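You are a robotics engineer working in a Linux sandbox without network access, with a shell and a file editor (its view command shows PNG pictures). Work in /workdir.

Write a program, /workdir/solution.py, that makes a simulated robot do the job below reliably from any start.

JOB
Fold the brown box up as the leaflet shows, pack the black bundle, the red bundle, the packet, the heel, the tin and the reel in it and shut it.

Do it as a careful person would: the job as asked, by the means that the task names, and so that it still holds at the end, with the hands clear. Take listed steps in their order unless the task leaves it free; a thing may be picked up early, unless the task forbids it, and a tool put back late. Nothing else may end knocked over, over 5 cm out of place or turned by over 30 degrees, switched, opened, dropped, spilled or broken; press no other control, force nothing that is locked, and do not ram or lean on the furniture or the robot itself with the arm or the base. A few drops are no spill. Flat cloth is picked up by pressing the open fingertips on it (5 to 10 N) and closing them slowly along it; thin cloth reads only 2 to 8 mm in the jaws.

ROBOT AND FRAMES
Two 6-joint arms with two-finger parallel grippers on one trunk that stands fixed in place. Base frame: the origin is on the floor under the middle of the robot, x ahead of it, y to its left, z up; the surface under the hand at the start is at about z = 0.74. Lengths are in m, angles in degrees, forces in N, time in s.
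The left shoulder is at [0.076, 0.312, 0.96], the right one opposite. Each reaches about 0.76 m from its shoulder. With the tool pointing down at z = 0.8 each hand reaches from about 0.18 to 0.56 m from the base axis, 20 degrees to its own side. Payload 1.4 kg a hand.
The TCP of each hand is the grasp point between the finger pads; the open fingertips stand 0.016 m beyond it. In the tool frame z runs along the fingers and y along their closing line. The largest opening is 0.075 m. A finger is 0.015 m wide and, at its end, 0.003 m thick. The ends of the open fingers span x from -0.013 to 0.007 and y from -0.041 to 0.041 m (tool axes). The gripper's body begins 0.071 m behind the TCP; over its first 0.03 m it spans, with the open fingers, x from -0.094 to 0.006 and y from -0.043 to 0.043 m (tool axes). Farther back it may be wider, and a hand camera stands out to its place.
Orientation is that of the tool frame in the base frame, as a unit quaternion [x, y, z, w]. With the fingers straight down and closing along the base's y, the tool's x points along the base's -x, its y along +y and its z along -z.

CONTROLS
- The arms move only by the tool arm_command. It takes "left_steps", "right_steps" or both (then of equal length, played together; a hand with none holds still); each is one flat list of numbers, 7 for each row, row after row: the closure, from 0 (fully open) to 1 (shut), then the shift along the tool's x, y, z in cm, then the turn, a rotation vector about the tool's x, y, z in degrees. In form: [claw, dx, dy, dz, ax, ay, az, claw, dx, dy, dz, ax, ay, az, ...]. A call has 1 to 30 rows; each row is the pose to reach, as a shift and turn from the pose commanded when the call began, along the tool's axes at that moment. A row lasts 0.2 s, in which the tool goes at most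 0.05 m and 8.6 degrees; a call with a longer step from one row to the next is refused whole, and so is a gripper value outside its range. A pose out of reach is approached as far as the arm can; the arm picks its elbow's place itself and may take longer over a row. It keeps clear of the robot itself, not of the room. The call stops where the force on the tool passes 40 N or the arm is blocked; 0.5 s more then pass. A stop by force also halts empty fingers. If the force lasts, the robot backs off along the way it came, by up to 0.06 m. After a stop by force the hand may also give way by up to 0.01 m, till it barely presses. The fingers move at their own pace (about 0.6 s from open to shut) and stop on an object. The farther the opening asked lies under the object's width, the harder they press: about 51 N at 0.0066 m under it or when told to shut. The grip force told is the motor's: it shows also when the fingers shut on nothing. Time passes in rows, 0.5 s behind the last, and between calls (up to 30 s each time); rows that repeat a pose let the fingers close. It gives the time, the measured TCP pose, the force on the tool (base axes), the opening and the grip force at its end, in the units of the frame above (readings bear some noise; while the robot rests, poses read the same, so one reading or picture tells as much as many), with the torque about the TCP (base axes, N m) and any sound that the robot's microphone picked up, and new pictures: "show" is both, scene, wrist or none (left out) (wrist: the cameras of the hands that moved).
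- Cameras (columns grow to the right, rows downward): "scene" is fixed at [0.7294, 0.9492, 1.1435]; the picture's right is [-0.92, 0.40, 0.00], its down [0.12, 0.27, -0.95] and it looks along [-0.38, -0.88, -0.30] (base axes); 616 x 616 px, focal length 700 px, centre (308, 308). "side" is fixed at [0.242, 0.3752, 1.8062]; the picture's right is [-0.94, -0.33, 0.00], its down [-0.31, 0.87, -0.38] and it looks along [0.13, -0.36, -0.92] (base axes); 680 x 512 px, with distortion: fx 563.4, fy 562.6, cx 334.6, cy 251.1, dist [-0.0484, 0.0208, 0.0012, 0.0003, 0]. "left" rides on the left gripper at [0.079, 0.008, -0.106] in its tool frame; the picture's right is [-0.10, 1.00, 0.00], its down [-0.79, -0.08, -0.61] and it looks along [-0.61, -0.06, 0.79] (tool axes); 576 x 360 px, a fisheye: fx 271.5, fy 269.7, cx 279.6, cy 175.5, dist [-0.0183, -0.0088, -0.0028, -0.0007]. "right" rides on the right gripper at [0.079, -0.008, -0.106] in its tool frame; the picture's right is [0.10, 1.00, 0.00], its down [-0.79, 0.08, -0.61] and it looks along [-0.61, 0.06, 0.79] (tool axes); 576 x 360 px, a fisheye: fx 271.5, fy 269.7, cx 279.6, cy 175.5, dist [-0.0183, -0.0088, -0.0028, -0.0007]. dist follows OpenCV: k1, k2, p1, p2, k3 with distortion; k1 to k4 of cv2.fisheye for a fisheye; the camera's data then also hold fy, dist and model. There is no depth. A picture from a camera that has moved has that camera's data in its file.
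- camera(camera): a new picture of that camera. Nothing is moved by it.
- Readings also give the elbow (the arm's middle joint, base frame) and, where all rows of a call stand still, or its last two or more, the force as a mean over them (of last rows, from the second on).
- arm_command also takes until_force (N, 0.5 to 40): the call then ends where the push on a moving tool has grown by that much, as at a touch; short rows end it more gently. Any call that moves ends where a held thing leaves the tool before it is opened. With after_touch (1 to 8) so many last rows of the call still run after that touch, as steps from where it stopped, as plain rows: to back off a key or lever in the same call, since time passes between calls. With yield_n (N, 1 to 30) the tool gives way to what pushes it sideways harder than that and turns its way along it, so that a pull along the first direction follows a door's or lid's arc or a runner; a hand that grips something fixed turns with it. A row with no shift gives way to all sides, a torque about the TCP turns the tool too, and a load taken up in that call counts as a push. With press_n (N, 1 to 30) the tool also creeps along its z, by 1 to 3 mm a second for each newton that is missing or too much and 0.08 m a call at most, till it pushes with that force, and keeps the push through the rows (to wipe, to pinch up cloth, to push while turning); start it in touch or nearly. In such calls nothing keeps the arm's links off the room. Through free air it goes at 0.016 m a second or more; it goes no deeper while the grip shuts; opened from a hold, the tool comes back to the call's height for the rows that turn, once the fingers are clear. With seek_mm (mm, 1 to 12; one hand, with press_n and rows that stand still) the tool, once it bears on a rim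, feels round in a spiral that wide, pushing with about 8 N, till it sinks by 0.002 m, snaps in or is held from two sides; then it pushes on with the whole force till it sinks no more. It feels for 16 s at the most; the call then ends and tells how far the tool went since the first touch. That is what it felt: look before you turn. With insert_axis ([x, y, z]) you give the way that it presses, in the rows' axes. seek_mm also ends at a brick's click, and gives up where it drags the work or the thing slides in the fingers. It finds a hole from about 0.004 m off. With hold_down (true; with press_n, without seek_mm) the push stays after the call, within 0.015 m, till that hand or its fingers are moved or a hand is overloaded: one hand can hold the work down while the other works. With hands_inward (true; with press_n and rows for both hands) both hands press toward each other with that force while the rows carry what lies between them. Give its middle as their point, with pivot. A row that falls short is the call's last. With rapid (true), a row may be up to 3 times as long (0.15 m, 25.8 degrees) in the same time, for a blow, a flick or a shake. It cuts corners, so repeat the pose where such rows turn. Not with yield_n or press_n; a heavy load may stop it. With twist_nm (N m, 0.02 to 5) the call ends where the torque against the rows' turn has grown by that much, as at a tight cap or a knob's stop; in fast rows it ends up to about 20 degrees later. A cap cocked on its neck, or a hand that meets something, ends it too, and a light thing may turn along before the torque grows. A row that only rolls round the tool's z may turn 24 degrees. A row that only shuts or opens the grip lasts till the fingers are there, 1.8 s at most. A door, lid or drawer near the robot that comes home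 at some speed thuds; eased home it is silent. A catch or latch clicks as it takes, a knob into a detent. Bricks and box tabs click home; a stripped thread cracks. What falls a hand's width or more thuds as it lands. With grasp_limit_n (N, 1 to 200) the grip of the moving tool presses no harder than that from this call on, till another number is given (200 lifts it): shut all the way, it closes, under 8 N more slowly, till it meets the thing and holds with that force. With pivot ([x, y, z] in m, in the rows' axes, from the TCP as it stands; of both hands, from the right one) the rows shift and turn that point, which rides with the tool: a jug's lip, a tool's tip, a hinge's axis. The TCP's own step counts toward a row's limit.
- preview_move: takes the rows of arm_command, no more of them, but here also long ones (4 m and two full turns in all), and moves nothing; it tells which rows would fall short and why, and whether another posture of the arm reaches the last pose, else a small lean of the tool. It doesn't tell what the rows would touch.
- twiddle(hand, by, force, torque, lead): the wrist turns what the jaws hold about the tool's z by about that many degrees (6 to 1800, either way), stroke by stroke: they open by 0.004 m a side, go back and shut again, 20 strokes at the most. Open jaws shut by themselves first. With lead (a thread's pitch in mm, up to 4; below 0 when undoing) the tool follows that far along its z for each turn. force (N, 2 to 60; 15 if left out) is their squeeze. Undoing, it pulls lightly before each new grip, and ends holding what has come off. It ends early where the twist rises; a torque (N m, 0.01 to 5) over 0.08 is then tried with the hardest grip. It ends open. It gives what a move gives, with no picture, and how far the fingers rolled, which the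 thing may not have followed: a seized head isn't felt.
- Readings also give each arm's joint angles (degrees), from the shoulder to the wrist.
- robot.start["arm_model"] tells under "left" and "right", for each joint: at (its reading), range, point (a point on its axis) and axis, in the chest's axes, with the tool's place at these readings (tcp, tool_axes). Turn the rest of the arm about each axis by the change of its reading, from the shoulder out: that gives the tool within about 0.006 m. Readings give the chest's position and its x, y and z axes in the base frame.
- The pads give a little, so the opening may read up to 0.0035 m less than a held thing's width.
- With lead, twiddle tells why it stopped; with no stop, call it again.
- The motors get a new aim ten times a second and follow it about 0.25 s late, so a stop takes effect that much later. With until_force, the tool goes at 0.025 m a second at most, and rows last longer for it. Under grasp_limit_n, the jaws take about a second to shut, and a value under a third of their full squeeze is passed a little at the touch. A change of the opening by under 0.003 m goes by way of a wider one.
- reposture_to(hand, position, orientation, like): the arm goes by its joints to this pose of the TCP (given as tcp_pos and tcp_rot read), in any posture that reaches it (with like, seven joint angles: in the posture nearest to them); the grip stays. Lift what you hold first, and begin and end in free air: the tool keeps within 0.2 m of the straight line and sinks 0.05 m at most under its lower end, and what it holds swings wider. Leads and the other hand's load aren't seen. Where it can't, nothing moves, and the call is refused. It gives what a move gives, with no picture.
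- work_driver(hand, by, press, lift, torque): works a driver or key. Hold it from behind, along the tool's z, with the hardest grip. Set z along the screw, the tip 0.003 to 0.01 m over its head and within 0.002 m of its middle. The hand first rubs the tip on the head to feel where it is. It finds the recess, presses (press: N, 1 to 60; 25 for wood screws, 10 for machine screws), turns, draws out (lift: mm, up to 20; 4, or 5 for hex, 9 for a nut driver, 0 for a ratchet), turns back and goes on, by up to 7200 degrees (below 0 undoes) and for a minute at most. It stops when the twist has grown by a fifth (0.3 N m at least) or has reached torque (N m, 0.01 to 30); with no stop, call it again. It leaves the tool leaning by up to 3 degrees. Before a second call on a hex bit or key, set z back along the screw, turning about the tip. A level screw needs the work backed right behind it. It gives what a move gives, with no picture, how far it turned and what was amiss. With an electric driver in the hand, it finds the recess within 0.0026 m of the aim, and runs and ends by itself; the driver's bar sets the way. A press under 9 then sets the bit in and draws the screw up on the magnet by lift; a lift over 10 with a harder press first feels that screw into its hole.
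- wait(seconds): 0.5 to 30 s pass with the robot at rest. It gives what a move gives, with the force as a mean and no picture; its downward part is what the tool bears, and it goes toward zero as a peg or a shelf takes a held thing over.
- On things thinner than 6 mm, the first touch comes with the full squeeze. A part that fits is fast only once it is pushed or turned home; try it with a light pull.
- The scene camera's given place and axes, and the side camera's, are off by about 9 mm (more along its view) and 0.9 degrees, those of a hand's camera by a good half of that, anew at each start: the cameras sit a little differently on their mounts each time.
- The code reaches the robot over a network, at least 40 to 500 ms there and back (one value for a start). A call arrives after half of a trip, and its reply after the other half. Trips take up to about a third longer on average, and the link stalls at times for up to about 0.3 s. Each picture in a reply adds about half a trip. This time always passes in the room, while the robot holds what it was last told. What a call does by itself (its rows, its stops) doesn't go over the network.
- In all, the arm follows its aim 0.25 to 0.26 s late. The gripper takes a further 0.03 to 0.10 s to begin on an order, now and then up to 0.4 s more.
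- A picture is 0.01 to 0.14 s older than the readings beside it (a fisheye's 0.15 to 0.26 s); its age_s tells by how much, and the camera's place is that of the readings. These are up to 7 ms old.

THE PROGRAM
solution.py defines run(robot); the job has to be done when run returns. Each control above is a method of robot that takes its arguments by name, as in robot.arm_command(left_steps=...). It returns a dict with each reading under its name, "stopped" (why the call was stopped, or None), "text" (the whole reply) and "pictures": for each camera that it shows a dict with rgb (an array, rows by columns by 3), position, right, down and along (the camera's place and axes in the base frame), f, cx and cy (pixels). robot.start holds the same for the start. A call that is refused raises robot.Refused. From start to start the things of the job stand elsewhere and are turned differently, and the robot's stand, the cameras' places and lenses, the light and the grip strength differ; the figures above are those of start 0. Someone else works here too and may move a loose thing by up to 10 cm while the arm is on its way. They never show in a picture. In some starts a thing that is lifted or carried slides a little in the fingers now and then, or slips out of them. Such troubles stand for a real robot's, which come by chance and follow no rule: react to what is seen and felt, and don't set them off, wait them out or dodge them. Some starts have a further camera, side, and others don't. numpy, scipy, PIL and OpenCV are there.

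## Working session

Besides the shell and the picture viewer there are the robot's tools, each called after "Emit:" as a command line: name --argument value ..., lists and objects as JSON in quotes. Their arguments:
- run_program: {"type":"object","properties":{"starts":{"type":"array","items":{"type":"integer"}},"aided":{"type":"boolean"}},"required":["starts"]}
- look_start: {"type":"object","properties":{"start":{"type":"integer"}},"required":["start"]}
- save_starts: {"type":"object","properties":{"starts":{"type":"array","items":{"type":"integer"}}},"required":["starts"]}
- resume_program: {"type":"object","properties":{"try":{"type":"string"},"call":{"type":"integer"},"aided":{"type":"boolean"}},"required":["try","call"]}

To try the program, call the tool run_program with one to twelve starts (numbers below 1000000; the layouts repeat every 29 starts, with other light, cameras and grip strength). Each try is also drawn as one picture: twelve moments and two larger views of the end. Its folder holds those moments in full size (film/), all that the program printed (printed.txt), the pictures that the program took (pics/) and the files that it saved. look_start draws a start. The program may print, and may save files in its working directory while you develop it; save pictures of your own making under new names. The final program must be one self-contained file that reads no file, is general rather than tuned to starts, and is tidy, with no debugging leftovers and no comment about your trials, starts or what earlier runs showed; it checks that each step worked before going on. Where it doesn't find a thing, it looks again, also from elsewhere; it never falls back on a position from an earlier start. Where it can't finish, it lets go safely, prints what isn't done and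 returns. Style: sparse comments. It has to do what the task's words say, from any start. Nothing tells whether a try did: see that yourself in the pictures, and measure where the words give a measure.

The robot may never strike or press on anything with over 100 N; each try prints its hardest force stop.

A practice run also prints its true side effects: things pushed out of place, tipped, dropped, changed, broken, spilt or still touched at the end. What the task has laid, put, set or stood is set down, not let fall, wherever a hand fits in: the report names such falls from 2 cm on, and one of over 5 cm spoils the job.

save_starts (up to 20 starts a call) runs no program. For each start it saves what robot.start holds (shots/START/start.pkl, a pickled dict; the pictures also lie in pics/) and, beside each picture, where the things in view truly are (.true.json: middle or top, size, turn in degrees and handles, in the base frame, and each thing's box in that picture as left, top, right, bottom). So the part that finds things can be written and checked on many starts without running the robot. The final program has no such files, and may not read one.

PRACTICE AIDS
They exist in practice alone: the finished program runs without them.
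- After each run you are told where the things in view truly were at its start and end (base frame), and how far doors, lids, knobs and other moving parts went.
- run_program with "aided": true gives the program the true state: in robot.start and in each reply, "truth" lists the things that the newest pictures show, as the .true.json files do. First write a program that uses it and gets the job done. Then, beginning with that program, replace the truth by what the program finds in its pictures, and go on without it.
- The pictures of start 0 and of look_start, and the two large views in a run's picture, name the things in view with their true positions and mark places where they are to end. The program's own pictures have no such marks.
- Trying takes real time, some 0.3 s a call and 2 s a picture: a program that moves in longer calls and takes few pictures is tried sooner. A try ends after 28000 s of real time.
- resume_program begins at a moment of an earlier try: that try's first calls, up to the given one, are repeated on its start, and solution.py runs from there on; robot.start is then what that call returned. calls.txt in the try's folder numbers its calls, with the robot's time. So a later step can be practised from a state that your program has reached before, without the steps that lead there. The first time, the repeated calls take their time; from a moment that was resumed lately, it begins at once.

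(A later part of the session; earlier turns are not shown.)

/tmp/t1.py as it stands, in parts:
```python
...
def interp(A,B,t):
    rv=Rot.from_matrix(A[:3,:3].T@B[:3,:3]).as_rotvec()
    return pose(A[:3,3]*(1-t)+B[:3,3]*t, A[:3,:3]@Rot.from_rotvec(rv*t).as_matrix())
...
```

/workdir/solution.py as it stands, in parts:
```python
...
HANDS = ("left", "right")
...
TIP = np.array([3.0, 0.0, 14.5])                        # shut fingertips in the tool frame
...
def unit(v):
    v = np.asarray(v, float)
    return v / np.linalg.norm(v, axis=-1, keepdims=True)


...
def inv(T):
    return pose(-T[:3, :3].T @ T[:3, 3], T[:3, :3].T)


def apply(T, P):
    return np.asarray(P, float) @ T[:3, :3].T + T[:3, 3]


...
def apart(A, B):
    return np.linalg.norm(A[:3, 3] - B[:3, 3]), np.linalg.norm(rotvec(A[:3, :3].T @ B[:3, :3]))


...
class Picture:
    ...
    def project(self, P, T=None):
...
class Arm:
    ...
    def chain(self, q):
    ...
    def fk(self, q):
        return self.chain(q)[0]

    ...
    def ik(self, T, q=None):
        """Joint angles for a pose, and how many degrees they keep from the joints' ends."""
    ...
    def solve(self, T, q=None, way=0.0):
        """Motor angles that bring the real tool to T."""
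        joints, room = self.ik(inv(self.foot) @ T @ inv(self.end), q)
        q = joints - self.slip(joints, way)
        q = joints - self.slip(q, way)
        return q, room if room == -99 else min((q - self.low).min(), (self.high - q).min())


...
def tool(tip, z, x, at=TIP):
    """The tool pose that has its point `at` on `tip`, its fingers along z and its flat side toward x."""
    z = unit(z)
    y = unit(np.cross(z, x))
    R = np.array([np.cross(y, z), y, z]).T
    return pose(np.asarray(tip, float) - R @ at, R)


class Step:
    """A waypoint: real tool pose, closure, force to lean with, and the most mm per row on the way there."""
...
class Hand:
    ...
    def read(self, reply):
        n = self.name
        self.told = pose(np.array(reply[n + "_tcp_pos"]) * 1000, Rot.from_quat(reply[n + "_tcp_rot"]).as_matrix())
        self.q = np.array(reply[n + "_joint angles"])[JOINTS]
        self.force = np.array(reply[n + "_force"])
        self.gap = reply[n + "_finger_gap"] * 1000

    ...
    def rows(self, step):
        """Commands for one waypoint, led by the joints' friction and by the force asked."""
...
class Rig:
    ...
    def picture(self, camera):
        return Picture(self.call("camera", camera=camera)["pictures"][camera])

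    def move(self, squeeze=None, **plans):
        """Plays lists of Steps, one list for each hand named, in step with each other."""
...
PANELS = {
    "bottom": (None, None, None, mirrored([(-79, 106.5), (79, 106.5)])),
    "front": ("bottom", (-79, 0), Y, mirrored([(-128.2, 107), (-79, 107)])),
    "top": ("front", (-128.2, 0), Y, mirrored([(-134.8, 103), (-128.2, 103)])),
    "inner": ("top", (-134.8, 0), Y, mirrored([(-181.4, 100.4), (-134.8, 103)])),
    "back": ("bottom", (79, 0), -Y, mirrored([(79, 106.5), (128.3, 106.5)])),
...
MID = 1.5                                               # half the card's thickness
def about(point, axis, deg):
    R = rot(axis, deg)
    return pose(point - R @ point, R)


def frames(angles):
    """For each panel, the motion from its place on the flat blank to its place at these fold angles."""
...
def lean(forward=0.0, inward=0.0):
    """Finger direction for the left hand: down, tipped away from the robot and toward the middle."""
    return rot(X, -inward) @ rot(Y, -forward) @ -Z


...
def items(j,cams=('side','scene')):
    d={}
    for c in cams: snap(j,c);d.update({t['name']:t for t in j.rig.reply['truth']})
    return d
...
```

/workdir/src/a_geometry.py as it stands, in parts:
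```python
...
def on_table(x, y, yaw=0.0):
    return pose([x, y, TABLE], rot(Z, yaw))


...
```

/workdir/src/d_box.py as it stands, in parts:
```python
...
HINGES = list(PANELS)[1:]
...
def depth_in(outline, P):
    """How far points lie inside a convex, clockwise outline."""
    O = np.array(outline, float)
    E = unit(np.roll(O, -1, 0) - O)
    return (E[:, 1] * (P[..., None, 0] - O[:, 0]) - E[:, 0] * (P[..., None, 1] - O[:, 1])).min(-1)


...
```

```bash
cd /workdir; df -h . | tail -1; mkdir -p t; cat > src/g_moves.py <<'E'


# ---- moves

class Worker:
    """Hand moves in the box frame."""

    def __init__(self, robot):
        self.rig = Rig(robot)
        self.hands = self.rig.hands
        self.box = None
        self.angles = dict.fromkeys(HINGES, 0.0)
        self.offset = dict.fromkeys(HANDS, np.eye(4))

    def frame(self, hand):
        """The box's pose with the error that this hand's camera last showed in its arm."""
        return self.offset[hand] @ self.box

    def at(self, hand, tip, z=-Z, x=-X, point=TIP, frame=None):
        m = MIRROR[hand]
        return (self.frame(hand) if frame is None else frame) @ tool(m * tip, m * z, m * x, m * point)

    def over_table(self, hand, x, y, z, *angles):
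        return self.at(hand, [x, y, z], *lean(*angles), frame=on_table(0, 0))

    def way(self, hand, v):
        return self.frame(hand)[:3, :3] @ (MIRROR[hand] * v)

    def where(self, hand, point=TIP):
        return MIRROR[hand] * apply(inv(self.frame(hand)) @ self.hands[hand].T, MIRROR[hand] * point)

    def go(self, hand, *steps, squeeze=None):
        self.rig.move(squeeze, **{hand: steps})

    def attempt(self, hand, *steps, squeeze=None):
        try:
            self.go(hand, *steps, squeeze=squeeze)
        except Stopped:
            return False
        return True

    def eased(self, hand, T):
        """T with the fingers tipped away from the arm's foot as far as its reach demands."""
        arm, tip = self.hands[hand].arm, apply(T, TIP)
        for deg in range(0, 61, 4):
            M = about(tip, np.cross(tip - arm.points[0], Z), deg) @ T
            q, room = arm.solve(M)
            if room > -np.inf and q[2] > 32 and q[3] < arm.high[3] - 4:
                return M
        return T
E
cat > t/dbg.py <<'E'

import pickle, time as _time
np.set_printoptions(precision=1, suppress=True, linewidth=190)
SHORT = lambda n: n.replace('brown box ', '').replace('right ', 'R').replace('left ', 'L').replace('front ', 'f').replace('back ', 'b').replace('lid ', 'l').replace(' ', '')
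KEY = lambda n: (lambda k: {'front wall': 'front', 'wall top': 'top', 'inner wall': 'inner', 'back wall': 'back', 'lid flap': 'flap'}.get(k, k))(n.replace('brown box ', '').replace('lid wing', 'wing'))
D = dict(calls=0, reply={}, shots=[], t0=_time.time(), pics=0)
_call = Rig.call
def _call2(self, control, **a):
    r = _call(self, control, **a); D['calls'] += 1; D['reply'] = r
    for l in r['text'].split('\n'):
        if 'heard' in l: print('   SOUND', D['calls'], l[:120])
    return r
Rig.call = _call2
_picture = Rig.picture
def _picture2(self, name):
    p = _picture(self, name); r = D['reply']; D['pics'] += 1
    p.call = D['calls']; p.truth = {t['name']: t for t in r.get('truth', [])}
    D['shots'].append(dict(call=D['calls'], hand=name, T=p.T, q=p.q, way=p.way, gap=p.gap, truth=p.truth, told=self.hands[name].told, data={k: v for k, v in r['pictures'][name].items() if k != 'rgb'}, hands={h: (H.T, H.gap) for h, H in self.hands.items()}))
    return p
Rig.picture = _picture2
_send = Rig.send
def _send2(self, rows, *a):
    try: _send(self, rows, *a)
    except Stopped as e:
        print('   STOP', D['calls'], list(rows[0]), str(e)[:150]); raise
    for n in rows[0]:
        H = self.hands[n]; d = apart(H.sent, H.told)
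        if np.linalg.norm(H.push) < 0.5 and (d[0] > 24 or d[1] > 7) and len(rows) < 30: print('   OFF', D['calls'], n, '%.0f mm %.1f deg' % d, H.q, H.force)
Rig.send = _send2
def finish():
    pickle.dump(D['shots'], open('shots.pkl', 'wb'))
    print('calls', D['calls'], 'pics', D['pics'], 'real %.0f' % (_time.time() - D['t0']), 'cpu %.0f' % _time.process_time(), 'start', _time.strftime('%H:%M:%S', _time.gmtime(D['t0'])))
E
cat > t/x1.py <<'E'
TOUR = [(300, 230, 265, 0, 0, 180), (460, 290, 235, 0, 0, 90), (300, 270, 265, 0, 0, 90), (330, 240, 265, 0, 24, 110),
 (300, 200, 90, 0, 0, 150), (330, 80, 70, 0, 0, 180), (350, 25, 70, 15, 25, 180), (460, 40, 80, 15, 22, 180), (360, 130, 80, 10, 45, 180),
 (430, 130, 70, 22, 0, 180), (470, 110, 70, -6, 5, 160), (490, 220, 90, 0, 0, 110), (450, 50, 150, -8, 32, 110), (400, -30, 90, 28, 15, 90),
 (390, 75, 70, 0, 0, 90), (290, 10, 100, 0, 25, 90), (290, 70, 90, 8, -12, 80), (270, 140, 110, 0, 40, 95), (330, 240, 265, 0, 24, 110)]
def run(robot):
    j = Worker(robot)
    try:
        for k in TOUR[:4]:
            j.rig.move(**{h: [Step(j.over_table(h, *k), 75, pace=40, swing=True), Step()] for h in HANDS})
            for h in HANDS: j.rig.picture(h)
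        for h in HANDS:
            for k in TOUR[4:]:
                j.go(h, Step(j.over_table(h, *k), pace=40, swing=True), Step()); j.rig.picture(h)
    finally: finish()
E
cat > mk.sh <<'E'
#!/bin/bash
cd /workdir; cat src/*.py t/dbg.py "$@" > solution.py; python3 -c "import ast;ast.parse(open('/workdir/solution.py').read())"
E
cat > t/off.py <<'E'
import pickle,json,glob,sys
exec(''.join(open(f).read() for f in sorted(glob.glob('/workdir/src/*.py')))+open('/workdir/t/dbg.py').read())
from PIL import Image
from scipy.spatial import cKDTree
def start(s): return pickle.load(open(f'/workdir/shots/{s}/start.pkl','rb'))
ST=start(10);HH={h:Hand(h,ST) for h in HANDS}
def things(s):
    d={}
    for f in glob.glob(f'/workdir/shots/{s}/pics/*.true.json'):
        for t in json.load(open(f))['things']: d[t['name']]=t
    return d
def shots(run):
    d=glob.glob(f'/workdir/runs/{run}')[0];out=[]
    for s in pickle.load(open(d+'/shots.pkl','rb')):
        p=Picture(dict(s['data'],rgb=np.array(Image.open(f"{d}/pics/{s['call']:03d}_{s['hand']}.png").convert('RGB'))))
        p.told=p.T;p.__dict__.update({k:v for k,v in s.items() if k not in('told','data')});p.tcp=s['told'];out.append(p)
    return out
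def _grid(lo,hi,d=6):
    return np.stack(np.meshgrid(*[np.linspace(a,b,max(2,int((b-a)/d)+1)) for a,b in zip(lo,hi)]),-1).reshape(-1,3)
def _cyl(a,b,r,d=8):
    u=unit(b-a);v=unit(np.cross(u,[.3,.5,.8]));w=np.cross(u,v);t=np.linspace(0,1,int(np.linalg.norm(b-a)/d)+2);ph=np.linspace(0,2*np.pi,int(6.3*r/d)+4)
    return (a+t[:,None,None]*(b-a)+r*(np.cos(ph)[:,None]*v+np.sin(ph)[:,None]*w)).reshape(-1,3)
_F=[]
for z in np.r_[15,12,np.arange(9,-70,-4)]:
    xl=np.interp(-z,[-15,-9.5,2,22,43,55,60,70],[-3,-8,-17,-30,-50,-75,-94,-94]);t=np.interp(-z,[-15,-12,0,12,20,50,70],[2,3.1,5.3,7.4,10.5,23,25])
    for x in np.linspace(7,xl,max(2,int((7-xl)/4))): _F+=[(x,0,z),(x,t*np.interp(x,[-94,7],[.5,1]),z)]
_F=np.array(_F)
def cloud(h,T,gap,q=None):
    arm=HH[h].arm;q,room=arm.solve(T,q);_,P,A=arm.chain(q)
    F=_F+[0,gap/2,0];F=np.r_[F,F*[1,-1,1]]
    C={'tip':F[F[:,2]>-10],'finger':F[F[:,2]<=-10],'body':np.r_[_grid([-94,-43,-95],[6,43,-71],8),_cyl(np.array([-44,0,-95.]),np.array([-44,0,-205.]),31)],
       'cam':np.r_[_grid([78,-20,-138],[108,20,-104]),_cyl(np.array([-14,0,-131.]),np.array([80,0,-127.]),5)]}
    C={k:apply(T,v) for k,v in C.items()}
    c=apply(T,[-44,0,-172.]);out=A[4]*np.sign(A[4]@(P[4]-c))
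    C['wrist']=np.r_[_cyl(c+out*35,c+out*100,36),_cyl(P[3]-A[3]*35,P[3]+A[3]*35,35),_cyl(P[3],P[2],30,14)]
    return C,q,room
def panel_dist(P,B,angles):
    out={}
    for n,F in frames(angles).items():
        v=apply(inv(B@F),P)-[0,0,MID];O=np.array(PANELS[n][3],float);E=np.roll(O,-1,0)-O
        t=np.clip(((v[:,None,:2]-O)*E).sum(-1)/(E*E).sum(-1),0,1);d=np.linalg.norm(v[:,None,:2]-O-t[...,None]*E,axis=-1).min(1)
        out[n]=np.hypot(np.where(depth_in(O,v)>0,0,d),v[:,2]).min()-MID
    return out
def check(tag,B,angles,near=12,**hands):
    cl={};s=tag
    for h,(T,gap) in hands.items():
        C,q,room=cloud(h,T,gap);cl[h]=np.concatenate(list(C.values()));s+=f' | {h[0].upper()} room {room:.0f}'+(f' q{q.round()}' if room<8 else '')
        for k,P in C.items():
            d=np.linalg.norm(np.maximum(np.abs(P-[40,0,830])-[120,420,30],0),axis=1).min()
            if d<near+8: s+=f' {k}-PLATE {d:.0f}'
            if k!='tip' and P[:,2].min()-740<near: s+=f' {k}-table {P[:,2].min()-740:.0f}'
            for n,d in panel_dist(P,B,angles).items():
                if d<(near if k!='tip' else 3): s+=f' {k}-{SHORT(n)} {d:.0f}'
    if len(cl)==2: s+=f" | apart {cKDTree(cl['left']).query(cl['right'])[0].min():.0f}"
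    print(s);return cl
def overlay(pic,C,angles,k=2,col=(255,0,0),im=None):
    im=cv2.resize(pic.rgb,None,fx=k,fy=k,interpolation=cv2.INTER_CUBIC) if im is None else im
    for n,F in frames(angles).items():
        O=np.array(PANELS[n][3],float);O=np.concatenate([np.linspace(a,b,12) for a,b in zip(O,np.roll(O,-1,0))])
        u=(pic.project(apply(F,np.c_[O,O[:,0]*0+MID]),C)+.5)*k-.5;cv2.polylines(im,[np.int32(u*16)],True,col,1,cv2.LINE_AA,4)
    return im
def sheet(T,cols,name='/tmp/a.png',k=1):
    T=T+[T[0]*0]*(-len(T)%cols)
    cv2.imwrite(name,cv2.resize(np.vstack([np.hstack(T[i:i+cols]) for i in range(0,len(T),cols)])[...,::-1],None,fx=k,fy=k,interpolation=cv2.INTER_AREA))
E
cat > t/dry.py <<'E'
# exec after off.py: kinematic dry run; prints clearances per move
import inspect
class _R:
    class Refused(Exception): pass
    start=ST
_rows=Hand.rows;LOG={};VERB=[1]
def _rows2(self,step):
    out=_rows(self,step);LOG.setdefault(self.name,[]).extend((self.arm.ik(T,self.aim)[0],75*(1-c)) for T,c in out[::-3][::-1]);return out
Hand.rows=_rows2
def _send(self,rows,*a):
    for n in rows[0]:
        H=self.hands[n];H.sent=rows[-1][n][0];H.q=H.aim;H.gap=max(2,75*(1-H.claw))
    if not LOG: return
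    best={}
    def low(k,v): best[k]=min(best.get(k,1e9),v)
    for i in range(max(len(v) for v in LOG.values())):
        cl={}
        for n,H in self.hands.items():
            q,gap=LOG[n][min(i,len(LOG[n])-1)] if n in LOG else (H.q,H.gap)
            C,_,room=cloud(n,H.arm.fk(q),gap,q);cl[n]=np.concatenate(list(C.values()))
            if n in LOG:
                m=np.minimum(q-H.arm.low,H.arm.high-q);low(f'{n[0]}room',m.min()+15)
                for k,P in C.items():
                    low(f'{n[0]}{k}-PLATE',np.linalg.norm(np.maximum(np.abs(P-[40,0,830])-[120,420,30],0),axis=1).min()-15)
                    if k not in('tip','finger') or VERB[0]>2: low(f'{n[0]}{k}-table',P[:,2].min()-740-15)
        low('apart',cKDTree(cl['left']).query(cl['right'])[0].min()-15)
    f=[x.function for x in inspect.stack()[2:7] if x.function not in('go','move','attempt','<module>','<listcomp>')]
    bad=' '.join(f'{k}={v+15 if "room" not in k else v-15:.0f}' for k,v in best.items() if v<25+(VERB[0]>2)*20)
    if bad or VERB[0]>1: print('  ','<'.join(f),list(LOG),bad,*([self.hands[n].q.round() for n in LOG] if VERB[0]>1 else []))
    LOG.clear()
Rig.send=_send
Rig.call=lambda s,*a,**k:None
Rig.picture=lambda s,*a,**k:None
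finish=lambda:None
E
cat > /tmp/v.py <<'E'
exec(open('/workdir/t/off.py').read());exec(open('/workdir/t/dry.py').read());exec(open('/workdir/t/x1.py').read());VERB[0]=3
run(_R())
E
python3 /tmp/v.py
```

```text
/dev/vda        252G  3.5G   78G   5% /
   run ['left', 'right'] lroom=2 rroom=2 [14.  6. 90. 85. 90. 14.] [14.  6. 90. 85. 90. 14.]
   run ['left', 'right'] lroom=1 rroom=1 [  8.  31.  63.  86.  90. -81.] [  8.  31.  63.  87.  90. -81.]
   run ['left', 'right'] lroom=3 rroom=3 [ 18.  -4.  99.  85.  90. -73.] [ 18.  -4.  99.  85.  90. -73.]
   run ['left', 'right'] lroom=5 rroom=5 [  5.   4.  91.  83.  66. -62.] [  5.   4.  91.  82.  66. -62.]
   run ['left'] lroom=16 [ 24.  15. 119.  45.  89.  -5.]
   run ['left']  [35. 33. 99. 48. 91. 36.]
   run ['left'] ltip-table=59 [ 34.  22. 121.  11.  79.  41.]
   run ['left'] ltip-table=52 [26. 38. 90. 27. 77. 32.]
   run ['left'] ltip-table=58 [  7.  22. 129.  10.  47.  18.]
   run ['left'] ltip-table=41 lfinger-table=59 [ 26.  28. 106.  25.  99.  24.]
   run ['left'] lroom=8 [22. 67. 38. 79. 84.  2.]
   run ['left'] lroom=13 [ 15.  48.  68.  65.  89. -55.]
   run ['left'] lroom=17 [ 24.  48.  55.  70.  58. -41.]
   run ['left']  [ 53.  33. 101.  19. 103. -42.]
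   run ['left'] ltip-table=59 [ 40.  41.  84.  54.  91. -51.]
   run ['left']  [ 48.  17. 115.  29.  73. -40.]
   run ['left'] lfinger-PLATE=59 [ 58.  31. 101.  54. 103. -40.]
   run ['left']  [ 20.  -6. 141.  29.  53. -57.]
   run ['left'] lroom=5 [  5.   4.  91.  82.  66. -63.]
   run ['right'] rroom=16 [ 24.  15. 119.  45.  89.  -5.]
   run ['right']  [35. 33. 99. 48. 91. 36.]
   run ['right'] rtip-table=59 [ 34.  22. 121.  11.  79.  41.]
   run ['right'] rtip-table=52 [26. 38. 90. 27. 77. 32.]
   run ['right'] rtip-table=58 [  7.  22. 129.  10.  47.  18.]
   run ['right'] rtip-table=41 rfinger-table=59 [ 26.  28. 106.  25.  99.  24.]
   run ['right'] rroom=8 [22. 67. 38. 79. 84.  2.]
   run ['right'] rroom=13 [ 15.  48.  68.  65.  89. -55.]
   run ['right'] rroom=17 [ 24.  48.  55.  70.  58. -41.]
   run ['right']  [ 53.  33. 101.  19. 103. -42.]
   run ['right'] rtip-table=59 [ 40.  41.  84.  54.  91. -51.]
   run ['right']  [ 48.  17. 115.  29.  73. -40.]
   run ['right'] rfinger-PLATE=59 [ 58.  31. 101.  54. 103. -40.]
   run ['right']  [ 20.  -6. 141.  29.  53. -57.]
   run ['right'] rroom=5 [  5.   4.  91.  82.  66. -63.]
```

```bash
cd /workdir; python3 - <<'E'
s=open('t/x1.py').read()
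i=s.index('def run')
s='''TOUR = [(300, 230, 255, 8, 0, 180), (470, 290, 225, 10, 0, 90), (310, 270, 250, 8, 0, 90), (335, 240, 250, 6, 24, 110),
 (300, 200, 100, 0, 0, 150), (330, 80, 85, 0, 0, 180), (350, 25, 85, 15, 25, 180), (460, 40, 90, 15, 22, 180), (360, 130, 95, 10, 45, 180),
 (430, 130, 90, 22, 0, 180), (455, 110, 90, -4, 5, 160), (490, 220, 90, 0, 0, 110), (450, 50, 150, -8, 32, 110), (400, -30, 100, 28, 15, 90),
 (390, 75, 85, 0, 0, 90), (290, 10, 100, 0, 25, 90), (290, 70, 90, 8, -12, 80), (270, 140, 110, 0, 40, 95), (335, 240, 250, 6, 24, 110)]
'''+s[i:]
open('t/x1.py','w').write(s)
E
python3 /tmp/v.py | head -20; ./mk.sh t/x1.py
```

```text
   run ['left', 'right'] lroom=6 rroom=12 [15. -2. 99. 75. 92. 15.] [15. -2. 99. 75. 92. 15.]
   run ['left', 'right'] lroom=14 rroom=14 [  9.  22.  79.  68.  92. -81.] [  9.  22.  79.  69.  92. -81.]
   run ['left', 'right'] lroom=14 rroom=14 [ 19.  -9. 108.  73.  93. -72.] [ 19.  -9. 108.  73.  93. -72.]
   run ['left', 'right'] lroom=16 rroom=16 [  6.  -2. 101.  73.  67. -61.] [  6.  -2. 101.  73.  67. -61.]
   run ['left'] lroom=20 [ 24.  14. 118.  48.  89.  -5.]
   run ['left']  [35. 31. 97. 51. 91. 36.]
   run ['left']  [ 34.  20. 119.  14.  79.  41.]
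   run ['left']  [26. 37. 89. 29. 77. 32.]
   run ['left']  [  7.  19. 128.  13.  47.  18.]
   run ['left'] ltip-table=57 [ 26.  26. 105.  29.  99.  24.]
   run ['left'] lroom=14 [23. 57. 52. 73. 84.  4.]
   run ['left'] lroom=18 [ 15.  48.  68.  65.  89. -55.]
   run ['left'] lroom=17 [ 24.  48.  55.  70.  58. -41.]
   run ['left']  [ 53.  32. 100.  21. 103. -42.]
   run ['left']  [ 40.  40.  83.  57.  91. -51.]
   run ['left']  [ 48.  17. 115.  29.  73. -40.]
   run ['left'] lfinger-PLATE=59 [ 58.  31. 101.  54. 103. -40.]
   run ['left']  [ 20.  -6. 141.  29.  53. -57.]
   run ['left'] lroom=15 [  5.  -2. 101.  72.  66. -63.]
   run ['right'] rroom=20 [ 24.  14. 118.  48.  89.  -5.]
```

Emit:
run_program --starts '[0,2,7,11,14,23]' --aided true

```text
start 0: the program ran to its end; ended at 88 s after 72 calls; force stops 0; side effects: none; picture: runs/073_start0/film.png
truly, at the start (base frame, m): brown box middle [0.304, 0.002, 0.741], turned -93.0 degrees; black bundle middle [0.366, 0.256, 0.75], turned 17.0 degrees; brown box inside top [0.306, 0.002, 0.743], turned -93.0 degrees; red bundle middle [0.257, -0.262, 0.75], turned -96.0 degrees; packet middle [0.507, 0.242, 0.751], turned 58.0 degrees; heel middle [0.569, -0.205, 0.751], turned -49.0 degrees; tin middle [0.361, -0.246, 0.75], turned -85.0 degrees; reel middle [0.651, 0.275, 0.755], turned 37.0 degrees; brown box right side middle [0.298, -0.129, 0.741], turned to 0.0 degrees (shut 90.0, open 0.0); brown box right front ear middle [0.193, -0.124, 0.741], turned to -0.0 degrees (shut 90.0, open 0.0); brown box right back ear middle [0.401, -0.134, 0.741], turned to 0.0 degrees (shut 90.0, open 0.0); brown box front wall middle [0.201, 0.007, 0.741], turned to -0.0 degrees (shut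 90.0, open 0.0); brown box back wall middle [0.408, -0.003, 0.741], turned to -0.0 degrees (shut 90.0, open 0.0); brown box wall top middle [0.173, 0.008, 0.741], turned to -0.0 degrees (shut 90.0, open 0.0); brown box right lid wing middle [0.504, -0.129, 0.741], turned to 0.0 degrees (shut 90.0, open 0.0); brown box inner wall middle [0.145, 0.009, 0.741], turned to -0.0 degrees (shut 90.0, open 0.0)
truly, at the end (base frame, m): brown box middle [0.304, 0.002, 0.741], turned -93.0 degrees; black bundle middle [0.366, 0.256, 0.75], turned 17.0 degrees; brown box inside top [0.306, 0.002, 0.743], turned -93.0 degrees; red bundle middle [0.257, -0.262, 0.75], turned -96.0 degrees; packet middle [0.507, 0.242, 0.751], turned 58.0 degrees; heel middle [0.569, -0.205, 0.751], turned -49.0 degrees; tin middle [0.361, -0.246, 0.75], turned -85.0 degrees; reel middle [0.651, 0.275, 0.755], turned 37.0 degrees; brown box right side middle [0.298, -0.129, 0.741], turned to 0.0 degrees (shut 90.0, open 0.0); brown box left side middle [0.31, 0.133, 0.741], turned to 0.0 degrees (shut 90.0, open 0.0); brown box right back ear middle [0.401, -0.134, 0.741], turned to 0.0 degrees (shut 90.0, open 0.0); brown box left back ear middle [0.414, 0.128, 0.741], turned to 0.0 degrees (shut 90.0, open 0.0); brown box left front ear middle [0.206, 0.137, 0.741], turned to -0.0 degrees (shut 90.0, open 0.0); brown box right front ear middle [0.193, -0.124, 0.741], turned to -0.0 degrees (shut 90.0, open 0.0); brown box right lid wing middle [0.504, -0.129, 0.741], turned to 0.0 degrees (shut 90.0, open 0.0); brown box left lid wing middle [0.515, 0.113, 0.741], turned to 0.0 degrees (shut 90.0, open 0.0)
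truly, parts that move: brown box right side turns from 90 (shut) to 0 (open) degrees: 0 at the start, 0 to 0 on the way, 0 at the end; brown box right front ear turns from 90 (shut) to 0 (open) degrees: -0 at the start, -0 to -0 on the way, -0 at the end; brown box right back ear turns from 90 (shut) to 0 (open) degrees: 0 at the start, 0 to 0 on the way, 0 at the end; brown box front wall turns from 90 (shut) to 0 (open) degrees: -0 at the start, -0 to -0 on the way, -0 at the end; brown box back wall turns from 90 (shut) to 0 (open) degrees: -0 at the start, -0 to -0 on the way, -0 at the end; brown box wall top turns from 90 (shut) to 0 (open) degrees: -0 at the start, -0 to -0 on the way, -0 at the end; brown box right lid wing turns from 90 (shut) to 0 (open) degrees: 0 at the start, 0 to 0 on the way, 0 at the end; brown box inner wall turns from 90 (shut) to 0 (open) degrees: -0 at the start, -0 to -0 on the way, -0 at the end
calls 72 pics 38 real 108 cpu 2 start 01:09:28

start 2: the program ran to its end; ended at 98 s after 72 calls; force stops 0; side effects: none; picture: runs/073_start2/film.png
truly, at the start (base frame, m): brown box middle [0.409, 0.034, 0.741], turned -59.0 degrees; black bundle middle [0.325, 0.266, 0.75], turned -65.0 degrees; brown box inside top [0.41, 0.035, 0.743], turned -59.0 degrees; red bundle middle [0.308, -0.223, 0.75], turned -178.0 degrees; packet middle [0.697, 0.256, 0.751], turned -81.0 degrees; heel middle [0.626, -0.196, 0.751], turned 1.0 degrees; tin middle [0.503, -0.239, 0.75], turned -160.0 degrees; reel middle [0.445, 0.285, 0.755], turned 174.0 degrees; brown box left back ear middle [0.431, 0.2, 0.741], turned to 0.0 degrees (shut 90.0, open 0.0); brown box left side middle [0.342, 0.147, 0.741],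 turned to 0.0 degrees (shut 90.0, open 0.0); brown box left lid wing middle [0.524, 0.243, 0.741], turned to 0.0 degrees (shut 90.0, open 0.0); brown box left front ear middle [0.252, 0.094, 0.741], turned to -0.0 degrees (shut 90.0, open 0.0); brown box back wall middle [0.498, 0.087, 0.741], turned to -0.0 degrees (shut 90.0, open 0.0); yellow duster middle [0.373, -0.576, 0.74]; brown box lid middle [0.583, 0.137, 0.741], turned to 0.0 degrees (shut 90.0, open 0.0); brown box front wall middle [0.32, -0.018, 0.741], turned to -0.0 degrees (shut 90.0, open 0.0)
truly, at the end (base frame, m): brown box middle [0.409, 0.034, 0.741], turned -59.0 degrees; black bundle middle [0.325, 0.266, 0.75], turned -65.0 degrees; brown box inside top [0.41, 0.035, 0.743], turned -59.0 degrees; red bundle middle [0.308, -0.223, 0.75], turned -178.0 degrees; packet middle [0.697, 0.256, 0.751], turned -81.0 degrees; heel middle [0.626, -0.196, 0.751], turned 1.0 degrees; tin middle [0.503, -0.239, 0.75], turned -160.0 degrees; reel middle [0.445, 0.285, 0.755], turned 174.0 degrees; brown box left side middle [0.342, 0.147, 0.741], turned to 0.0 degrees (shut 90.0, open 0.0); brown box left back ear middle [0.431, 0.2, 0.741], turned to 0.0 degrees (shut 90.0, open 0.0); brown box right front ear middle [0.385, -0.132, 0.741], turned to -0.0 degrees (shut 90.0, open 0.0); brown box left front ear middle [0.252, 0.094, 0.741], turned to -0.0 degrees (shut 90.0, open 0.0); brown box left lid wing middle [0.524, 0.243, 0.741], turned to 0.0 degrees (shut 90.0, open 0.0); brown box inner wall middle [0.272, -0.046, 0.741], turned to -0.0 degrees (shut 90.0, open 0.0); brown box wall top middle [0.296, -0.033, 0.741], turned to -0.0 degrees (shut 90.0, open 0.0); brown box right side middle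 [0.476, -0.078, 0.741], turned to 0.0 degrees (shut 90.0, open 0.0)
truly, parts that move: brown box left back ear turns from 90 (shut) to 0 (open) degrees: 0 at the start, 0 to 0 on the way, 0 at the end; brown box left side turns from 90 (shut) to 0 (open) degrees: 0 at the start, 0 to 0 on the way, 0 at the end; brown box left lid wing turns from 90 (shut) to 0 (open) degrees: 0 at the start, 0 to 0 on the way, 0 at the end; brown box left front ear turns from 90 (shut) to 0 (open) degrees: -0 at the start, -0 to -0 on the way, -0 at the end; brown box back wall turns from 90 (shut) to 0 (open) degrees: -0 at the start, -0 to -0 on the way, -0 at the end; brown box lid turns from 90 (shut) to 0 (open) degrees: 0 at the start, 0 to 0 on the way, 0 at the end; brown box front wall turns from 90 (shut) to 0 (open) degrees: -0 at the start, -0 to -0 on the way, -0 at the end; brown box right front ear turns from 90 (shut) to 0 (open) degrees: -0 at the start, -0 to -0 on the way, -0 at the end
calls 72 pics 38 real 110 cpu 2 start 01:09:26

start 7: the program ran to its end; ended at 78 s after 72 calls; force stops 0; side effects: none; picture: runs/073_start7/film.png
truly, at the start (base frame, m): brown box middle [0.41, -0.048, 0.741], turned -116.0 degrees; black bundle middle [0.661, 0.072, 0.75], turned -74.0 degrees; brown box inside top [0.412, -0.049, 0.743], turned -116.0 degrees; red bundle middle [0.295, -0.308, 0.75], turned -157.0 degrees; packet middle [0.394, 0.188, 0.751], turned -21.0 degrees; heel middle [0.389, -0.306, 0.751], turned -108.0 degrees; tin middle [0.665, -0.325, 0.75], turned 37.0 degrees; reel middle [0.206, 0.162, 0.755], turned -60.0 degrees; brown box inner wall middle [0.267, 0.02, 0.741], turned to -0.0 degrees (shut 90.0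, open 0.0); brown box right side middle [0.353, -0.167, 0.741], turned to 0.0 degrees (shut 90.0, open 0.0); brown box wall top middle [0.291, 0.008, 0.741], turned to -0.0 degrees (shut 90.0, open 0.0); brown box front wall middle [0.316, -0.004, 0.741], turned to -0.0 degrees (shut 90.0, open 0.0); brown box right back ear middle [0.447, -0.211, 0.741], turned to 0.0 degrees (shut 90.0, open 0.0); brown box right front ear middle [0.259, -0.121, 0.741], turned to -0.0 degrees (shut 90.0, open 0.0); brown box left front ear middle [0.372, 0.115, 0.741], turned to -0.0 degrees (shut 90.0, open 0.0); brown box left side middle [0.467, 0.07, 0.741], turned to 0.0 degrees (shut 90.0, open 0.0)
truly, at the end (base frame, m): brown box middle [0.41, -0.048, 0.741], turned -116.0 degrees; black bundle middle [0.661, 0.072, 0.75], turned -74.0 degrees; brown box inside top [0.412, -0.049, 0.743], turned -116.0 degrees; red bundle middle [0.295, -0.308, 0.75], turned -157.0 degrees; packet middle [0.394, 0.188, 0.751], turned -21.0 degrees; heel middle [0.389, -0.306, 0.751], turned -108.0 degrees; tin middle [0.665, -0.325, 0.75], turned 37.0 degrees; reel middle [0.206, 0.162, 0.755], turned -60.0 degrees; brown box right side middle [0.353, -0.167, 0.741], turned to 0.0 degrees (shut 90.0, open 0.0); brown box right back ear middle [0.447, -0.211, 0.741], turned to 0.0 degrees (shut 90.0, open 0.0); brown box left front ear middle [0.372, 0.115, 0.741], turned to -0.0 degrees (shut 90.0, open 0.0); brown box right front ear middle [0.259, -0.121, 0.741], turned to -0.0 degrees (shut 90.0, open 0.0); brown box right lid wing middle [0.543, -0.246, 0.741], turned to 0.0 degrees (shut 90.0, open 0.0); brown box back wall middle [0.504, -0.093, 0.741], turned to -0.0 degrees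 (shut 90.0, open 0.0); brown box left side middle [0.467, 0.07, 0.741], turned to 0.0 degrees (shut 90.0, open 0.0); brown box inner wall middle [0.267, 0.02, 0.741], turned to -0.0 degrees (shut 90.0, open 0.0)
truly, parts that move: brown box inner wall turns from 90 (shut) to 0 (open) degrees: -0 at the start, -0 to -0 on the way, -0 at the end; brown box right side turns from 90 (shut) to 0 (open) degrees: 0 at the start, 0 to 0 on the way, 0 at the end; brown box wall top turns from 90 (shut) to 0 (open) degrees: -0 at the start, -0 to -0 on the way, -0 at the end; brown box front wall turns from 90 (shut) to 0 (open) degrees: -0 at the start, -0 to -0 on the way, -0 at the end; brown box right back ear turns from 90 (shut) to 0 (open) degrees: 0 at the start, 0 to 0 on the way, 0 at the end; brown box right front ear turns from 90 (shut) to 0 (open) degrees: -0 at the start, -0 to -0 on the way, -0 at the end; brown box left front ear turns from 90 (shut) to 0 (open) degrees: -0 at the start, -0 to -0 on the way, -0 at the end; brown box left side turns from 90 (shut) to 0 (open) degrees: 0 at the start, 0 to 0 on the way, 0 at the end
calls 72 pics 38 real 101 cpu 2 start 01:09:29

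start 11: the program ran to its end; ended at 81 s after 72 calls; force stops 0; side effects: none; picture: runs/073_start11/film.png
truly, at the start (base frame, m): brown box middle [0.445, -0.01, 0.741], turned -90.0 degrees; black bundle middle [0.456, 0.185, 0.75], turned -95.0 degrees; brown box inside top [0.446, -0.01, 0.743], turned -90.0 degrees; red bundle middle [0.347, -0.236, 0.75], turned -147.0 degrees; packet middle [0.728, 0.161, 0.751], turned -18.0 degrees; heel middle [0.566, -0.228, 0.751], turned -13.0 degrees; tin middle [0.74, -0.229, 0.75], turned 52.0 degrees; reel middle [0.549, 0.257, 0.755], turned -16.0 degrees; yellow duster middle [0.423, -0.627, 0.74]; brown box right front ear middle [0.339, -0.14, 0.741], turned to -0.0 degrees (shut 90.0, open 0.0); brown box left front ear middle [0.34, 0.122, 0.741], turned to -0.0 degrees (shut 90.0, open 0.0)
truly, at the end (base frame, m): brown box middle [0.445, -0.01, 0.741], turned -90.0 degrees; black bundle middle [0.456, 0.185, 0.75], turned -95.0 degrees; brown box inside top [0.446, -0.01, 0.743], turned -90.0 degrees; red bundle middle [0.347, -0.236, 0.75], turned -147.0 degrees; packet middle [0.728, 0.161, 0.751], turned -18.0 degrees; heel middle [0.566, -0.228, 0.751], turned -13.0 degrees; tin middle [0.74, -0.229, 0.75], turned 52.0 degrees; reel middle [0.549, 0.257, 0.755], turned -16.0 degrees; brown box right front ear middle [0.339, -0.14, 0.741], turned to -0.0 degrees (shut 90.0, open 0.0); brown box left front ear middle [0.34, 0.122, 0.741], turned to -0.0 degrees (shut 90.0, open 0.0); brown box right side middle [0.444, -0.141, 0.741], turned to 0.0 degrees (shut 90.0, open 0.0); brown box left side middle [0.445, 0.121, 0.741], turned to 0.0 degrees (shut 90.0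, open 0.0); brown box front wall middle [0.341, -0.009, 0.741], turned to -0.0 degrees (shut 90.0, open 0.0); brown box right back ear middle [0.547, -0.141, 0.741], turned to 0.0 degrees (shut 90.0, open 0.0); brown box wall top middle [0.313, -0.009, 0.741], turned to -0.0 degrees (shut 90.0, open 0.0); brown box inner wall middle [0.286, -0.009, 0.741], turned to -0.0 degrees (shut 90.0, open 0.0)
truly, parts that move: brown box right front ear turns from 90 (shut) to 0 (open) degrees: -0 at the start, -0 to -0 on the way, -0 at the end; brown box left front ear turns from 90 (shut) to 0 (open) degrees: -0 at the start, -0 to -0 on the way, -0 at the end; brown box right side turns from 90 (shut) to 0 (open) degrees: 0 at the start, 0 to 0 on the way, 0 at the end; brown box left side turns from 90 (shut) to 0 (open) degrees: 0 at the start, 0 to 0 on the way, 0 at the end; brown box wall top turns from 90 (shut) to 0 (open) degrees: -0 at the start, -0 to -0 on the way, -0 at the end; brown box inner wall turns from 90 (shut) to 0 (open) degrees: -0 at the start, -0 to -0 on the way, -0 at the end; brown box front wall turns from 90 (shut) to 0 (open) degrees: -0 at the start, -0 to -0 on the way, -0 at the end; brown box right back ear turns from 90 (shut) to 0 (open) degrees: 0 at the start, 0 to 0 on the way, 0 at the end
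calls 72 pics 38 real 101 cpu 2 start 01:10:04

start 14: the program ran to its end; ended at 109 s after 72 calls; force stops 0; side effects: none; picture: runs/073_start14/film.png
truly, at the start (base frame, m): brown box middle [0.372, -0.05, 0.741], turned -87.0 degrees; black bundle middle [0.31, 0.175, 0.75], turned 49.0 degrees; brown box inside top [0.373, -0.049, 0.743], turned -87.0 degrees; red bundle middle [0.593, -0.351, 0.75], turned 178.0 degrees; packet middle [0.531, 0.132, 0.751], turned 16.0 degrees; heel middle [0.513, -0.257, 0.751], turned 14.0 degrees; tin middle [0.375, -0.325, 0.75], turned 39.0 degrees; reel middle [0.673, 0.118, 0.755], turned 134.0 degrees; yellow duster middle [0.323, -0.677, 0.74]; brown box right front ear middle [0.275, -0.187, 0.741], turned to -0.0 degrees (shut 90.0, open 0.0); brown box right side middle [0.38, -0.18, 0.741], turned to 0.0 degrees (shut 90.0, open 0.0); brown box left front ear middle [0.259, 0.075, 0.741], turned to -0.0 degrees (shut 90.0, open 0.0); brown box left side middle [0.364, 0.081, 0.741], turned to 0.0 degrees (shut 90.0, open 0.0); grey heel lift middle [0.592, 0.63, 0.744], turned -94.0 degrees
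truly, at the end (base frame, m): brown box middle [0.372, -0.05, 0.741], turned -87.0 degrees; black bundle middle [0.31, 0.175, 0.75], turned 49.0 degrees; brown box inside top [0.373, -0.049, 0.743], turned -87.0 degrees; red bundle middle [0.593, -0.351, 0.75], turned 178.0 degrees; packet middle [0.531, 0.132, 0.751], turned 16.0 degrees; heel middle [0.513, -0.257, 0.751], turned 14.0 degrees; tin middle [0.375, -0.325, 0.75], turned 39.0 degrees; reel middle [0.673, 0.118, 0.755], turned 134.0 degrees; brown box right side middle [0.38, -0.18, 0.741], turned to 0.0 degrees (shut 90.0, open 0.0); brown box right front ear middle [0.275, -0.187, 0.741], turned to -0.0 degrees (shut 90.0, open 0.0); brown box right back ear middle [0.483, -0.174, 0.741], turned to 0.0 degrees (shut 90.0, open 0.0); brown box left side middle [0.364, 0.081, 0.741], turned to 0.0 degrees (shut 90.0, open 0.0); brown box left front ear middle [0.259, 0.075, 0.741], turned to -0.0 degrees (shut 90.0, open 0.0); brown box front wall middle [0.268, -0.056, 0.741], turned to -0.0 degrees (shut 90.0, open 0.0); brown box left back ear middle [0.467, 0.087, 0.741], turned to 0.0 degrees (shut 90.0, open 0.0); brown box wall top middle [0.24, -0.057, 0.741], turned to -0.0 degrees (shut 90.0, open 0.0)
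truly, parts that move: brown box right front ear turns from 90 (shut) to 0 (open) degrees: -0 at the start, -0 to -0 on the way, -0 at the end; brown box right side turns from 90 (shut) to 0 (open) degrees: 0 at the start, 0 to 0 on the way, 0 at the end; brown box left front ear turns from 90 (shut) to 0 (open) degrees: -0 at the start, -0 to -0 on the way, -0 at the end; brown box left side turns from 90 (shut) to 0 (open) degrees: 0 at the start, 0 to 0 on the way, 0 at the end; brown box front wall turns from 90 (shut) to 0 (open) degrees: -0 at the start, -0 to -0 on the way, -0 at the end; brown box wall top turns from 90 (shut) to 0 (open) degrees: -0 at the start, -0 to -0 on the way, -0 at the end; brown box right back ear turns from 90 (shut) to 0 (open) degrees: 0 at the start, 0 to 0 on the way, 0 at the end; brown box inner wall turns from 90 (shut) to 0 (open) degrees: -0 at the start, -0 to -0 on the way, -0 at the end
calls 72 pics 38 real 114 cpu 2 start 01:10:00

start 23: the program ran to its end; ended at 94 s after 72 calls; force stops 0; side effects: none; picture: runs/073_start23/film.png
truly, at the start (base frame, m): brown box middle [0.429, -0.105, 0.741], turned -91.0 degrees; black bundle middle [0.298, 0.128, 0.75], turned 73.0 degrees; brown box inside top [0.431, -0.105, 0.743], turned -91.0 degrees; red bundle middle [0.415, -0.344, 0.75], turned -152.0 degrees; packet middle [0.61, 0.076, 0.751], turned -44.0 degrees; heel middle [0.277, -0.389, 0.751], turned -169.0 degrees; tin middle [0.661, -0.352, 0.75], turned 41.0 degrees; reel middle [0.472, 0.095, 0.755], turned 97.0 degrees; brown box right front ear middle [0.322, -0.233, 0.741], turned to -0.0 degrees (shut 90.0, open 0.0); brown box right side middle [0.427, -0.236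, 0.741], turned to 0.0 degrees (shut 90.0, open 0.0); brown box right back ear middle [0.53, -0.238, 0.741], turned to 0.0 degrees (shut 90.0, open 0.0); brown box front wall middle [0.326, -0.103, 0.741], turned to -0.0 degrees (shut 90.0, open 0.0); brown box wall top middle [0.298, -0.102, 0.741], turned to -0.0 degrees (shut 90.0, open 0.0); brown box inner wall middle [0.27, -0.101, 0.741], turned to -0.0 degrees (shut 90.0, open 0.0); brown box back wall middle [0.533, -0.107, 0.741], turned to -0.0 degrees (shut 90.0, open 0.0); brown box right lid wing middle [0.632, -0.23, 0.741], turned to 0.0 degrees (shut 90.0, open 0.0)
truly, at the end (base frame, m): brown box middle [0.429, -0.105, 0.741], turned -91.0 degrees; black bundle middle [0.298, 0.128, 0.75], turned 73.0 degrees; brown box inside top [0.431, -0.105, 0.743], turned -91.0 degrees; red bundle middle [0.415, -0.344, 0.75], turned -152.0 degrees; packet middle [0.61, 0.076, 0.751], turned -44.0 degrees; heel middle [0.277, -0.389, 0.751], turned -169.0 degrees; tin middle [0.661, -0.352, 0.75], turned 41.0 degrees; reel middle [0.472, 0.095, 0.755], turned 97.0 degrees; brown box right front ear middle [0.322, -0.233, 0.741], turned to -0.0 degrees (shut 90.0, open 0.0); brown box right side middle [0.427, -0.236, 0.741], turned to 0.0 degrees (shut 90.0, open 0.0); brown box front wall middle [0.326, -0.103, 0.741], turned to -0.0 degrees (shut 90.0, open 0.0); brown box wall top middle [0.298, -0.102, 0.741], turned to -0.0 degrees (shut 90.0, open 0.0); brown box inner wall middle [0.27, -0.101, 0.741], turned to -0.0 degrees (shut 90.0, open 0.0); brown box right back ear middle [0.53, -0.238, 0.741], turned to 0.0 degrees (shut 90.0, open 0.0); brown box left front ear middle [0.327, 0.028, 0.741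], turned to -0.0 degrees (shut 90.0, open 0.0); brown box left side middle [0.432, 0.026, 0.741], turned to 0.0 degrees (shut 90.0, open 0.0)
truly, parts that move: brown box right front ear turns from 90 (shut) to 0 (open) degrees: -0 at the start, -0 to -0 on the way, -0 at the end; brown box right side turns from 90 (shut) to 0 (open) degrees: 0 at the start, 0 to 0 on the way, 0 at the end; brown box right back ear turns from 90 (shut) to 0 (open) degrees: 0 at the start, 0 to 0 on the way, 0 at the end; brown box front wall turns from 90 (shut) to 0 (open) degrees: -0 at the start, -0 to -0 on the way, -0 at the end; brown box wall top turns from 90 (shut) to 0 (open) degrees: -0 at the start, -0 to -0 on the way, -0 at the end; brown box inner wall turns from 90 (shut) to 0 (open) degrees: -0 at the start, -0 to -0 on the way, -0 at the end; brown box back wall turns from 90 (shut) to 0 (open) degrees: -0 at the start, -0 to -0 on the way, -0 at the end; brown box right lid wing turns from 90 (shut) to 0 (open) degrees: 0 at the start, 0 to 0 on the way, 0 at the end
calls 72 pics 38 real 107 cpu 2 start 01:09:29
```

```bash
cd /workdir; cat > /tmp/t.py <<'E'
exec(open('/workdir/t/off.py').read())
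S=shots('073_start7')
sheet([p.rgb for p in S if p.hand=='left'][:18]+[p.rgb for p in S if p.hand=='right'][:2],4,k=.7)
for r in ('073_start7','073_start14'):
  S=shots(r);print([round(apart(inv(p.tcp)@p.told,inv(S[i%2].tcp)@S[i%2].told)[0],2) for i,p in enumerate(S[:8])],[round(p.data['age_s'],2) for p in shots(r)[:0]])
E
python3 /tmp/t.py
```

```text
Traceback (most recent call last):
  File "/tmp/t.py", line 2, in <module>
    S=shots('073_start7')
  File "<string>", line 15, in shots
FileNotFoundError: [Errno 2] No such file or directory: '/workdir/runs/073_start7/pics/005_left.png'
```

View /tmp/a.png

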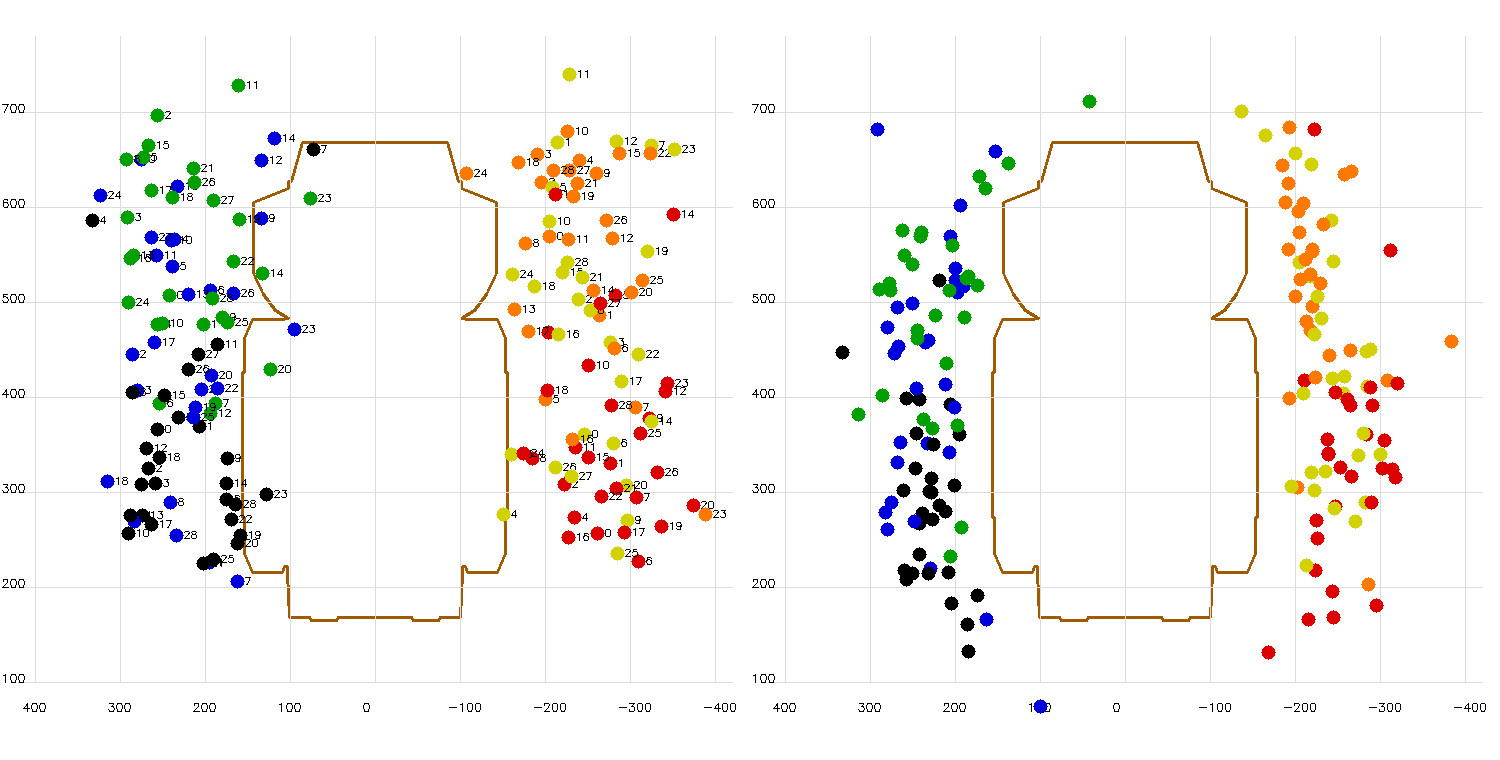

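```bash
cd /workdir; ls runs/073_start7 runs/073_start7/pics | tr '\n' ' '; head -14 runs/073_start7/calls.txt | tr '\n' ';'; ls runs/072*/pics | wc -l
```

```text
runs/073_start7: calls.txt film film.png pics printed.txt shots.pkl solution.py  runs/073_start7/pics: 000_left.json 000_left.png 000_right.json 000_right.png 000_scene.json 000_scene.png 000_side.json 000_side.png 002_left.json 002_left.png 003_right.json 003_right.png 006_left.json 006_left.png 007_right.json 007_right.png 009_left.json 009_left.png 010_right.json 010_right.png 012_left.json 012_left.png 013_right.json 013_right.png 016_left.json 016_left.png 018_left.json 018_left.png 020_left.json 020_left.png 023_left.json 023_left.png 025_left.json 025_left.png 027_left.json 027_left.png 030_left.json 030_left.png 032_left.json 032_left.png 034_left.json 034_left.png 037_left.json 037_left.png 039_left.json 039_left.png 041_left.json 041_left.png 044_left.json 044_left.png 046_left.json 046_left.png 048_left.json 048_left.png 051_right.json 051_right.png 053_right.json 053_right.png 055_right.json 055_right.png 058_right.json 058_right.png 060_right.json 060_right.png 062_right.json 062_right.png 065_right.json 065_right.png 067_right.json 067_right.png 069_right.json 069_right.png 072_right.json 072_right.png 074_right.json 074_right.png 076_right.json 076_right.png 079_right.json 079_right.png 081_right.json 081_right.png 083_right.json 083_right.png 1 2.1 s arm_command;2 2.2 s camera;3 2.3 s camera;4 5.8 s arm_command;5 5.8 s camera;6 6.0 s camera;7 8.0 s arm_command;8 8.1 s camera;9 8.2 s camera;10 10.3 s arm_command;11 10.3 s camera;12 10.4 s camera;13 13.0 s arm_command;14 13.1 s camera;352
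```

```bash
cd /workdir; python3 - <<'E'
s=open('t/off.py').read()
s=s.replace("""    for s in pickle.load(open(d+'/shots.pkl','rb')):
        p=Picture(dict(s['data'],rgb=np.array(Image.open(f"{d}/pics/{s['call']:03d}_{s['hand']}.png").convert('RGB'))))""","""    SS=pickle.load(open(d+'/shots.pkl','rb'));F=sorted((f for f in glob.glob(d+'/pics/*.png') if f.endswith(('left.png','right.png'))),key=lambda f:int(f.split('/')[-1].split('_')[0]))
    for s,f in zip(SS,F[-len(SS):]):
        assert s['hand'] in f.split('/')[-1]
        p=Picture(dict(s['data'],rgb=np.array(Image.open(f).convert('RGB'))))""")
open('t/off.py','w').write(s)
E
python3 /tmp/t.py
```

```text
[np.float64(0.0), np.float64(0.0), np.float64(1.15), np.float64(0.69), np.float64(0.87), np.float64(0.85), np.float64(0.81), np.float64(0.88)] []
[np.float64(0.0), np.float64(0.0), np.float64(1.92), np.float64(1.41), np.float64(0.83), np.float64(1.03), np.float64(0.38), np.float64(0.94)] []
```

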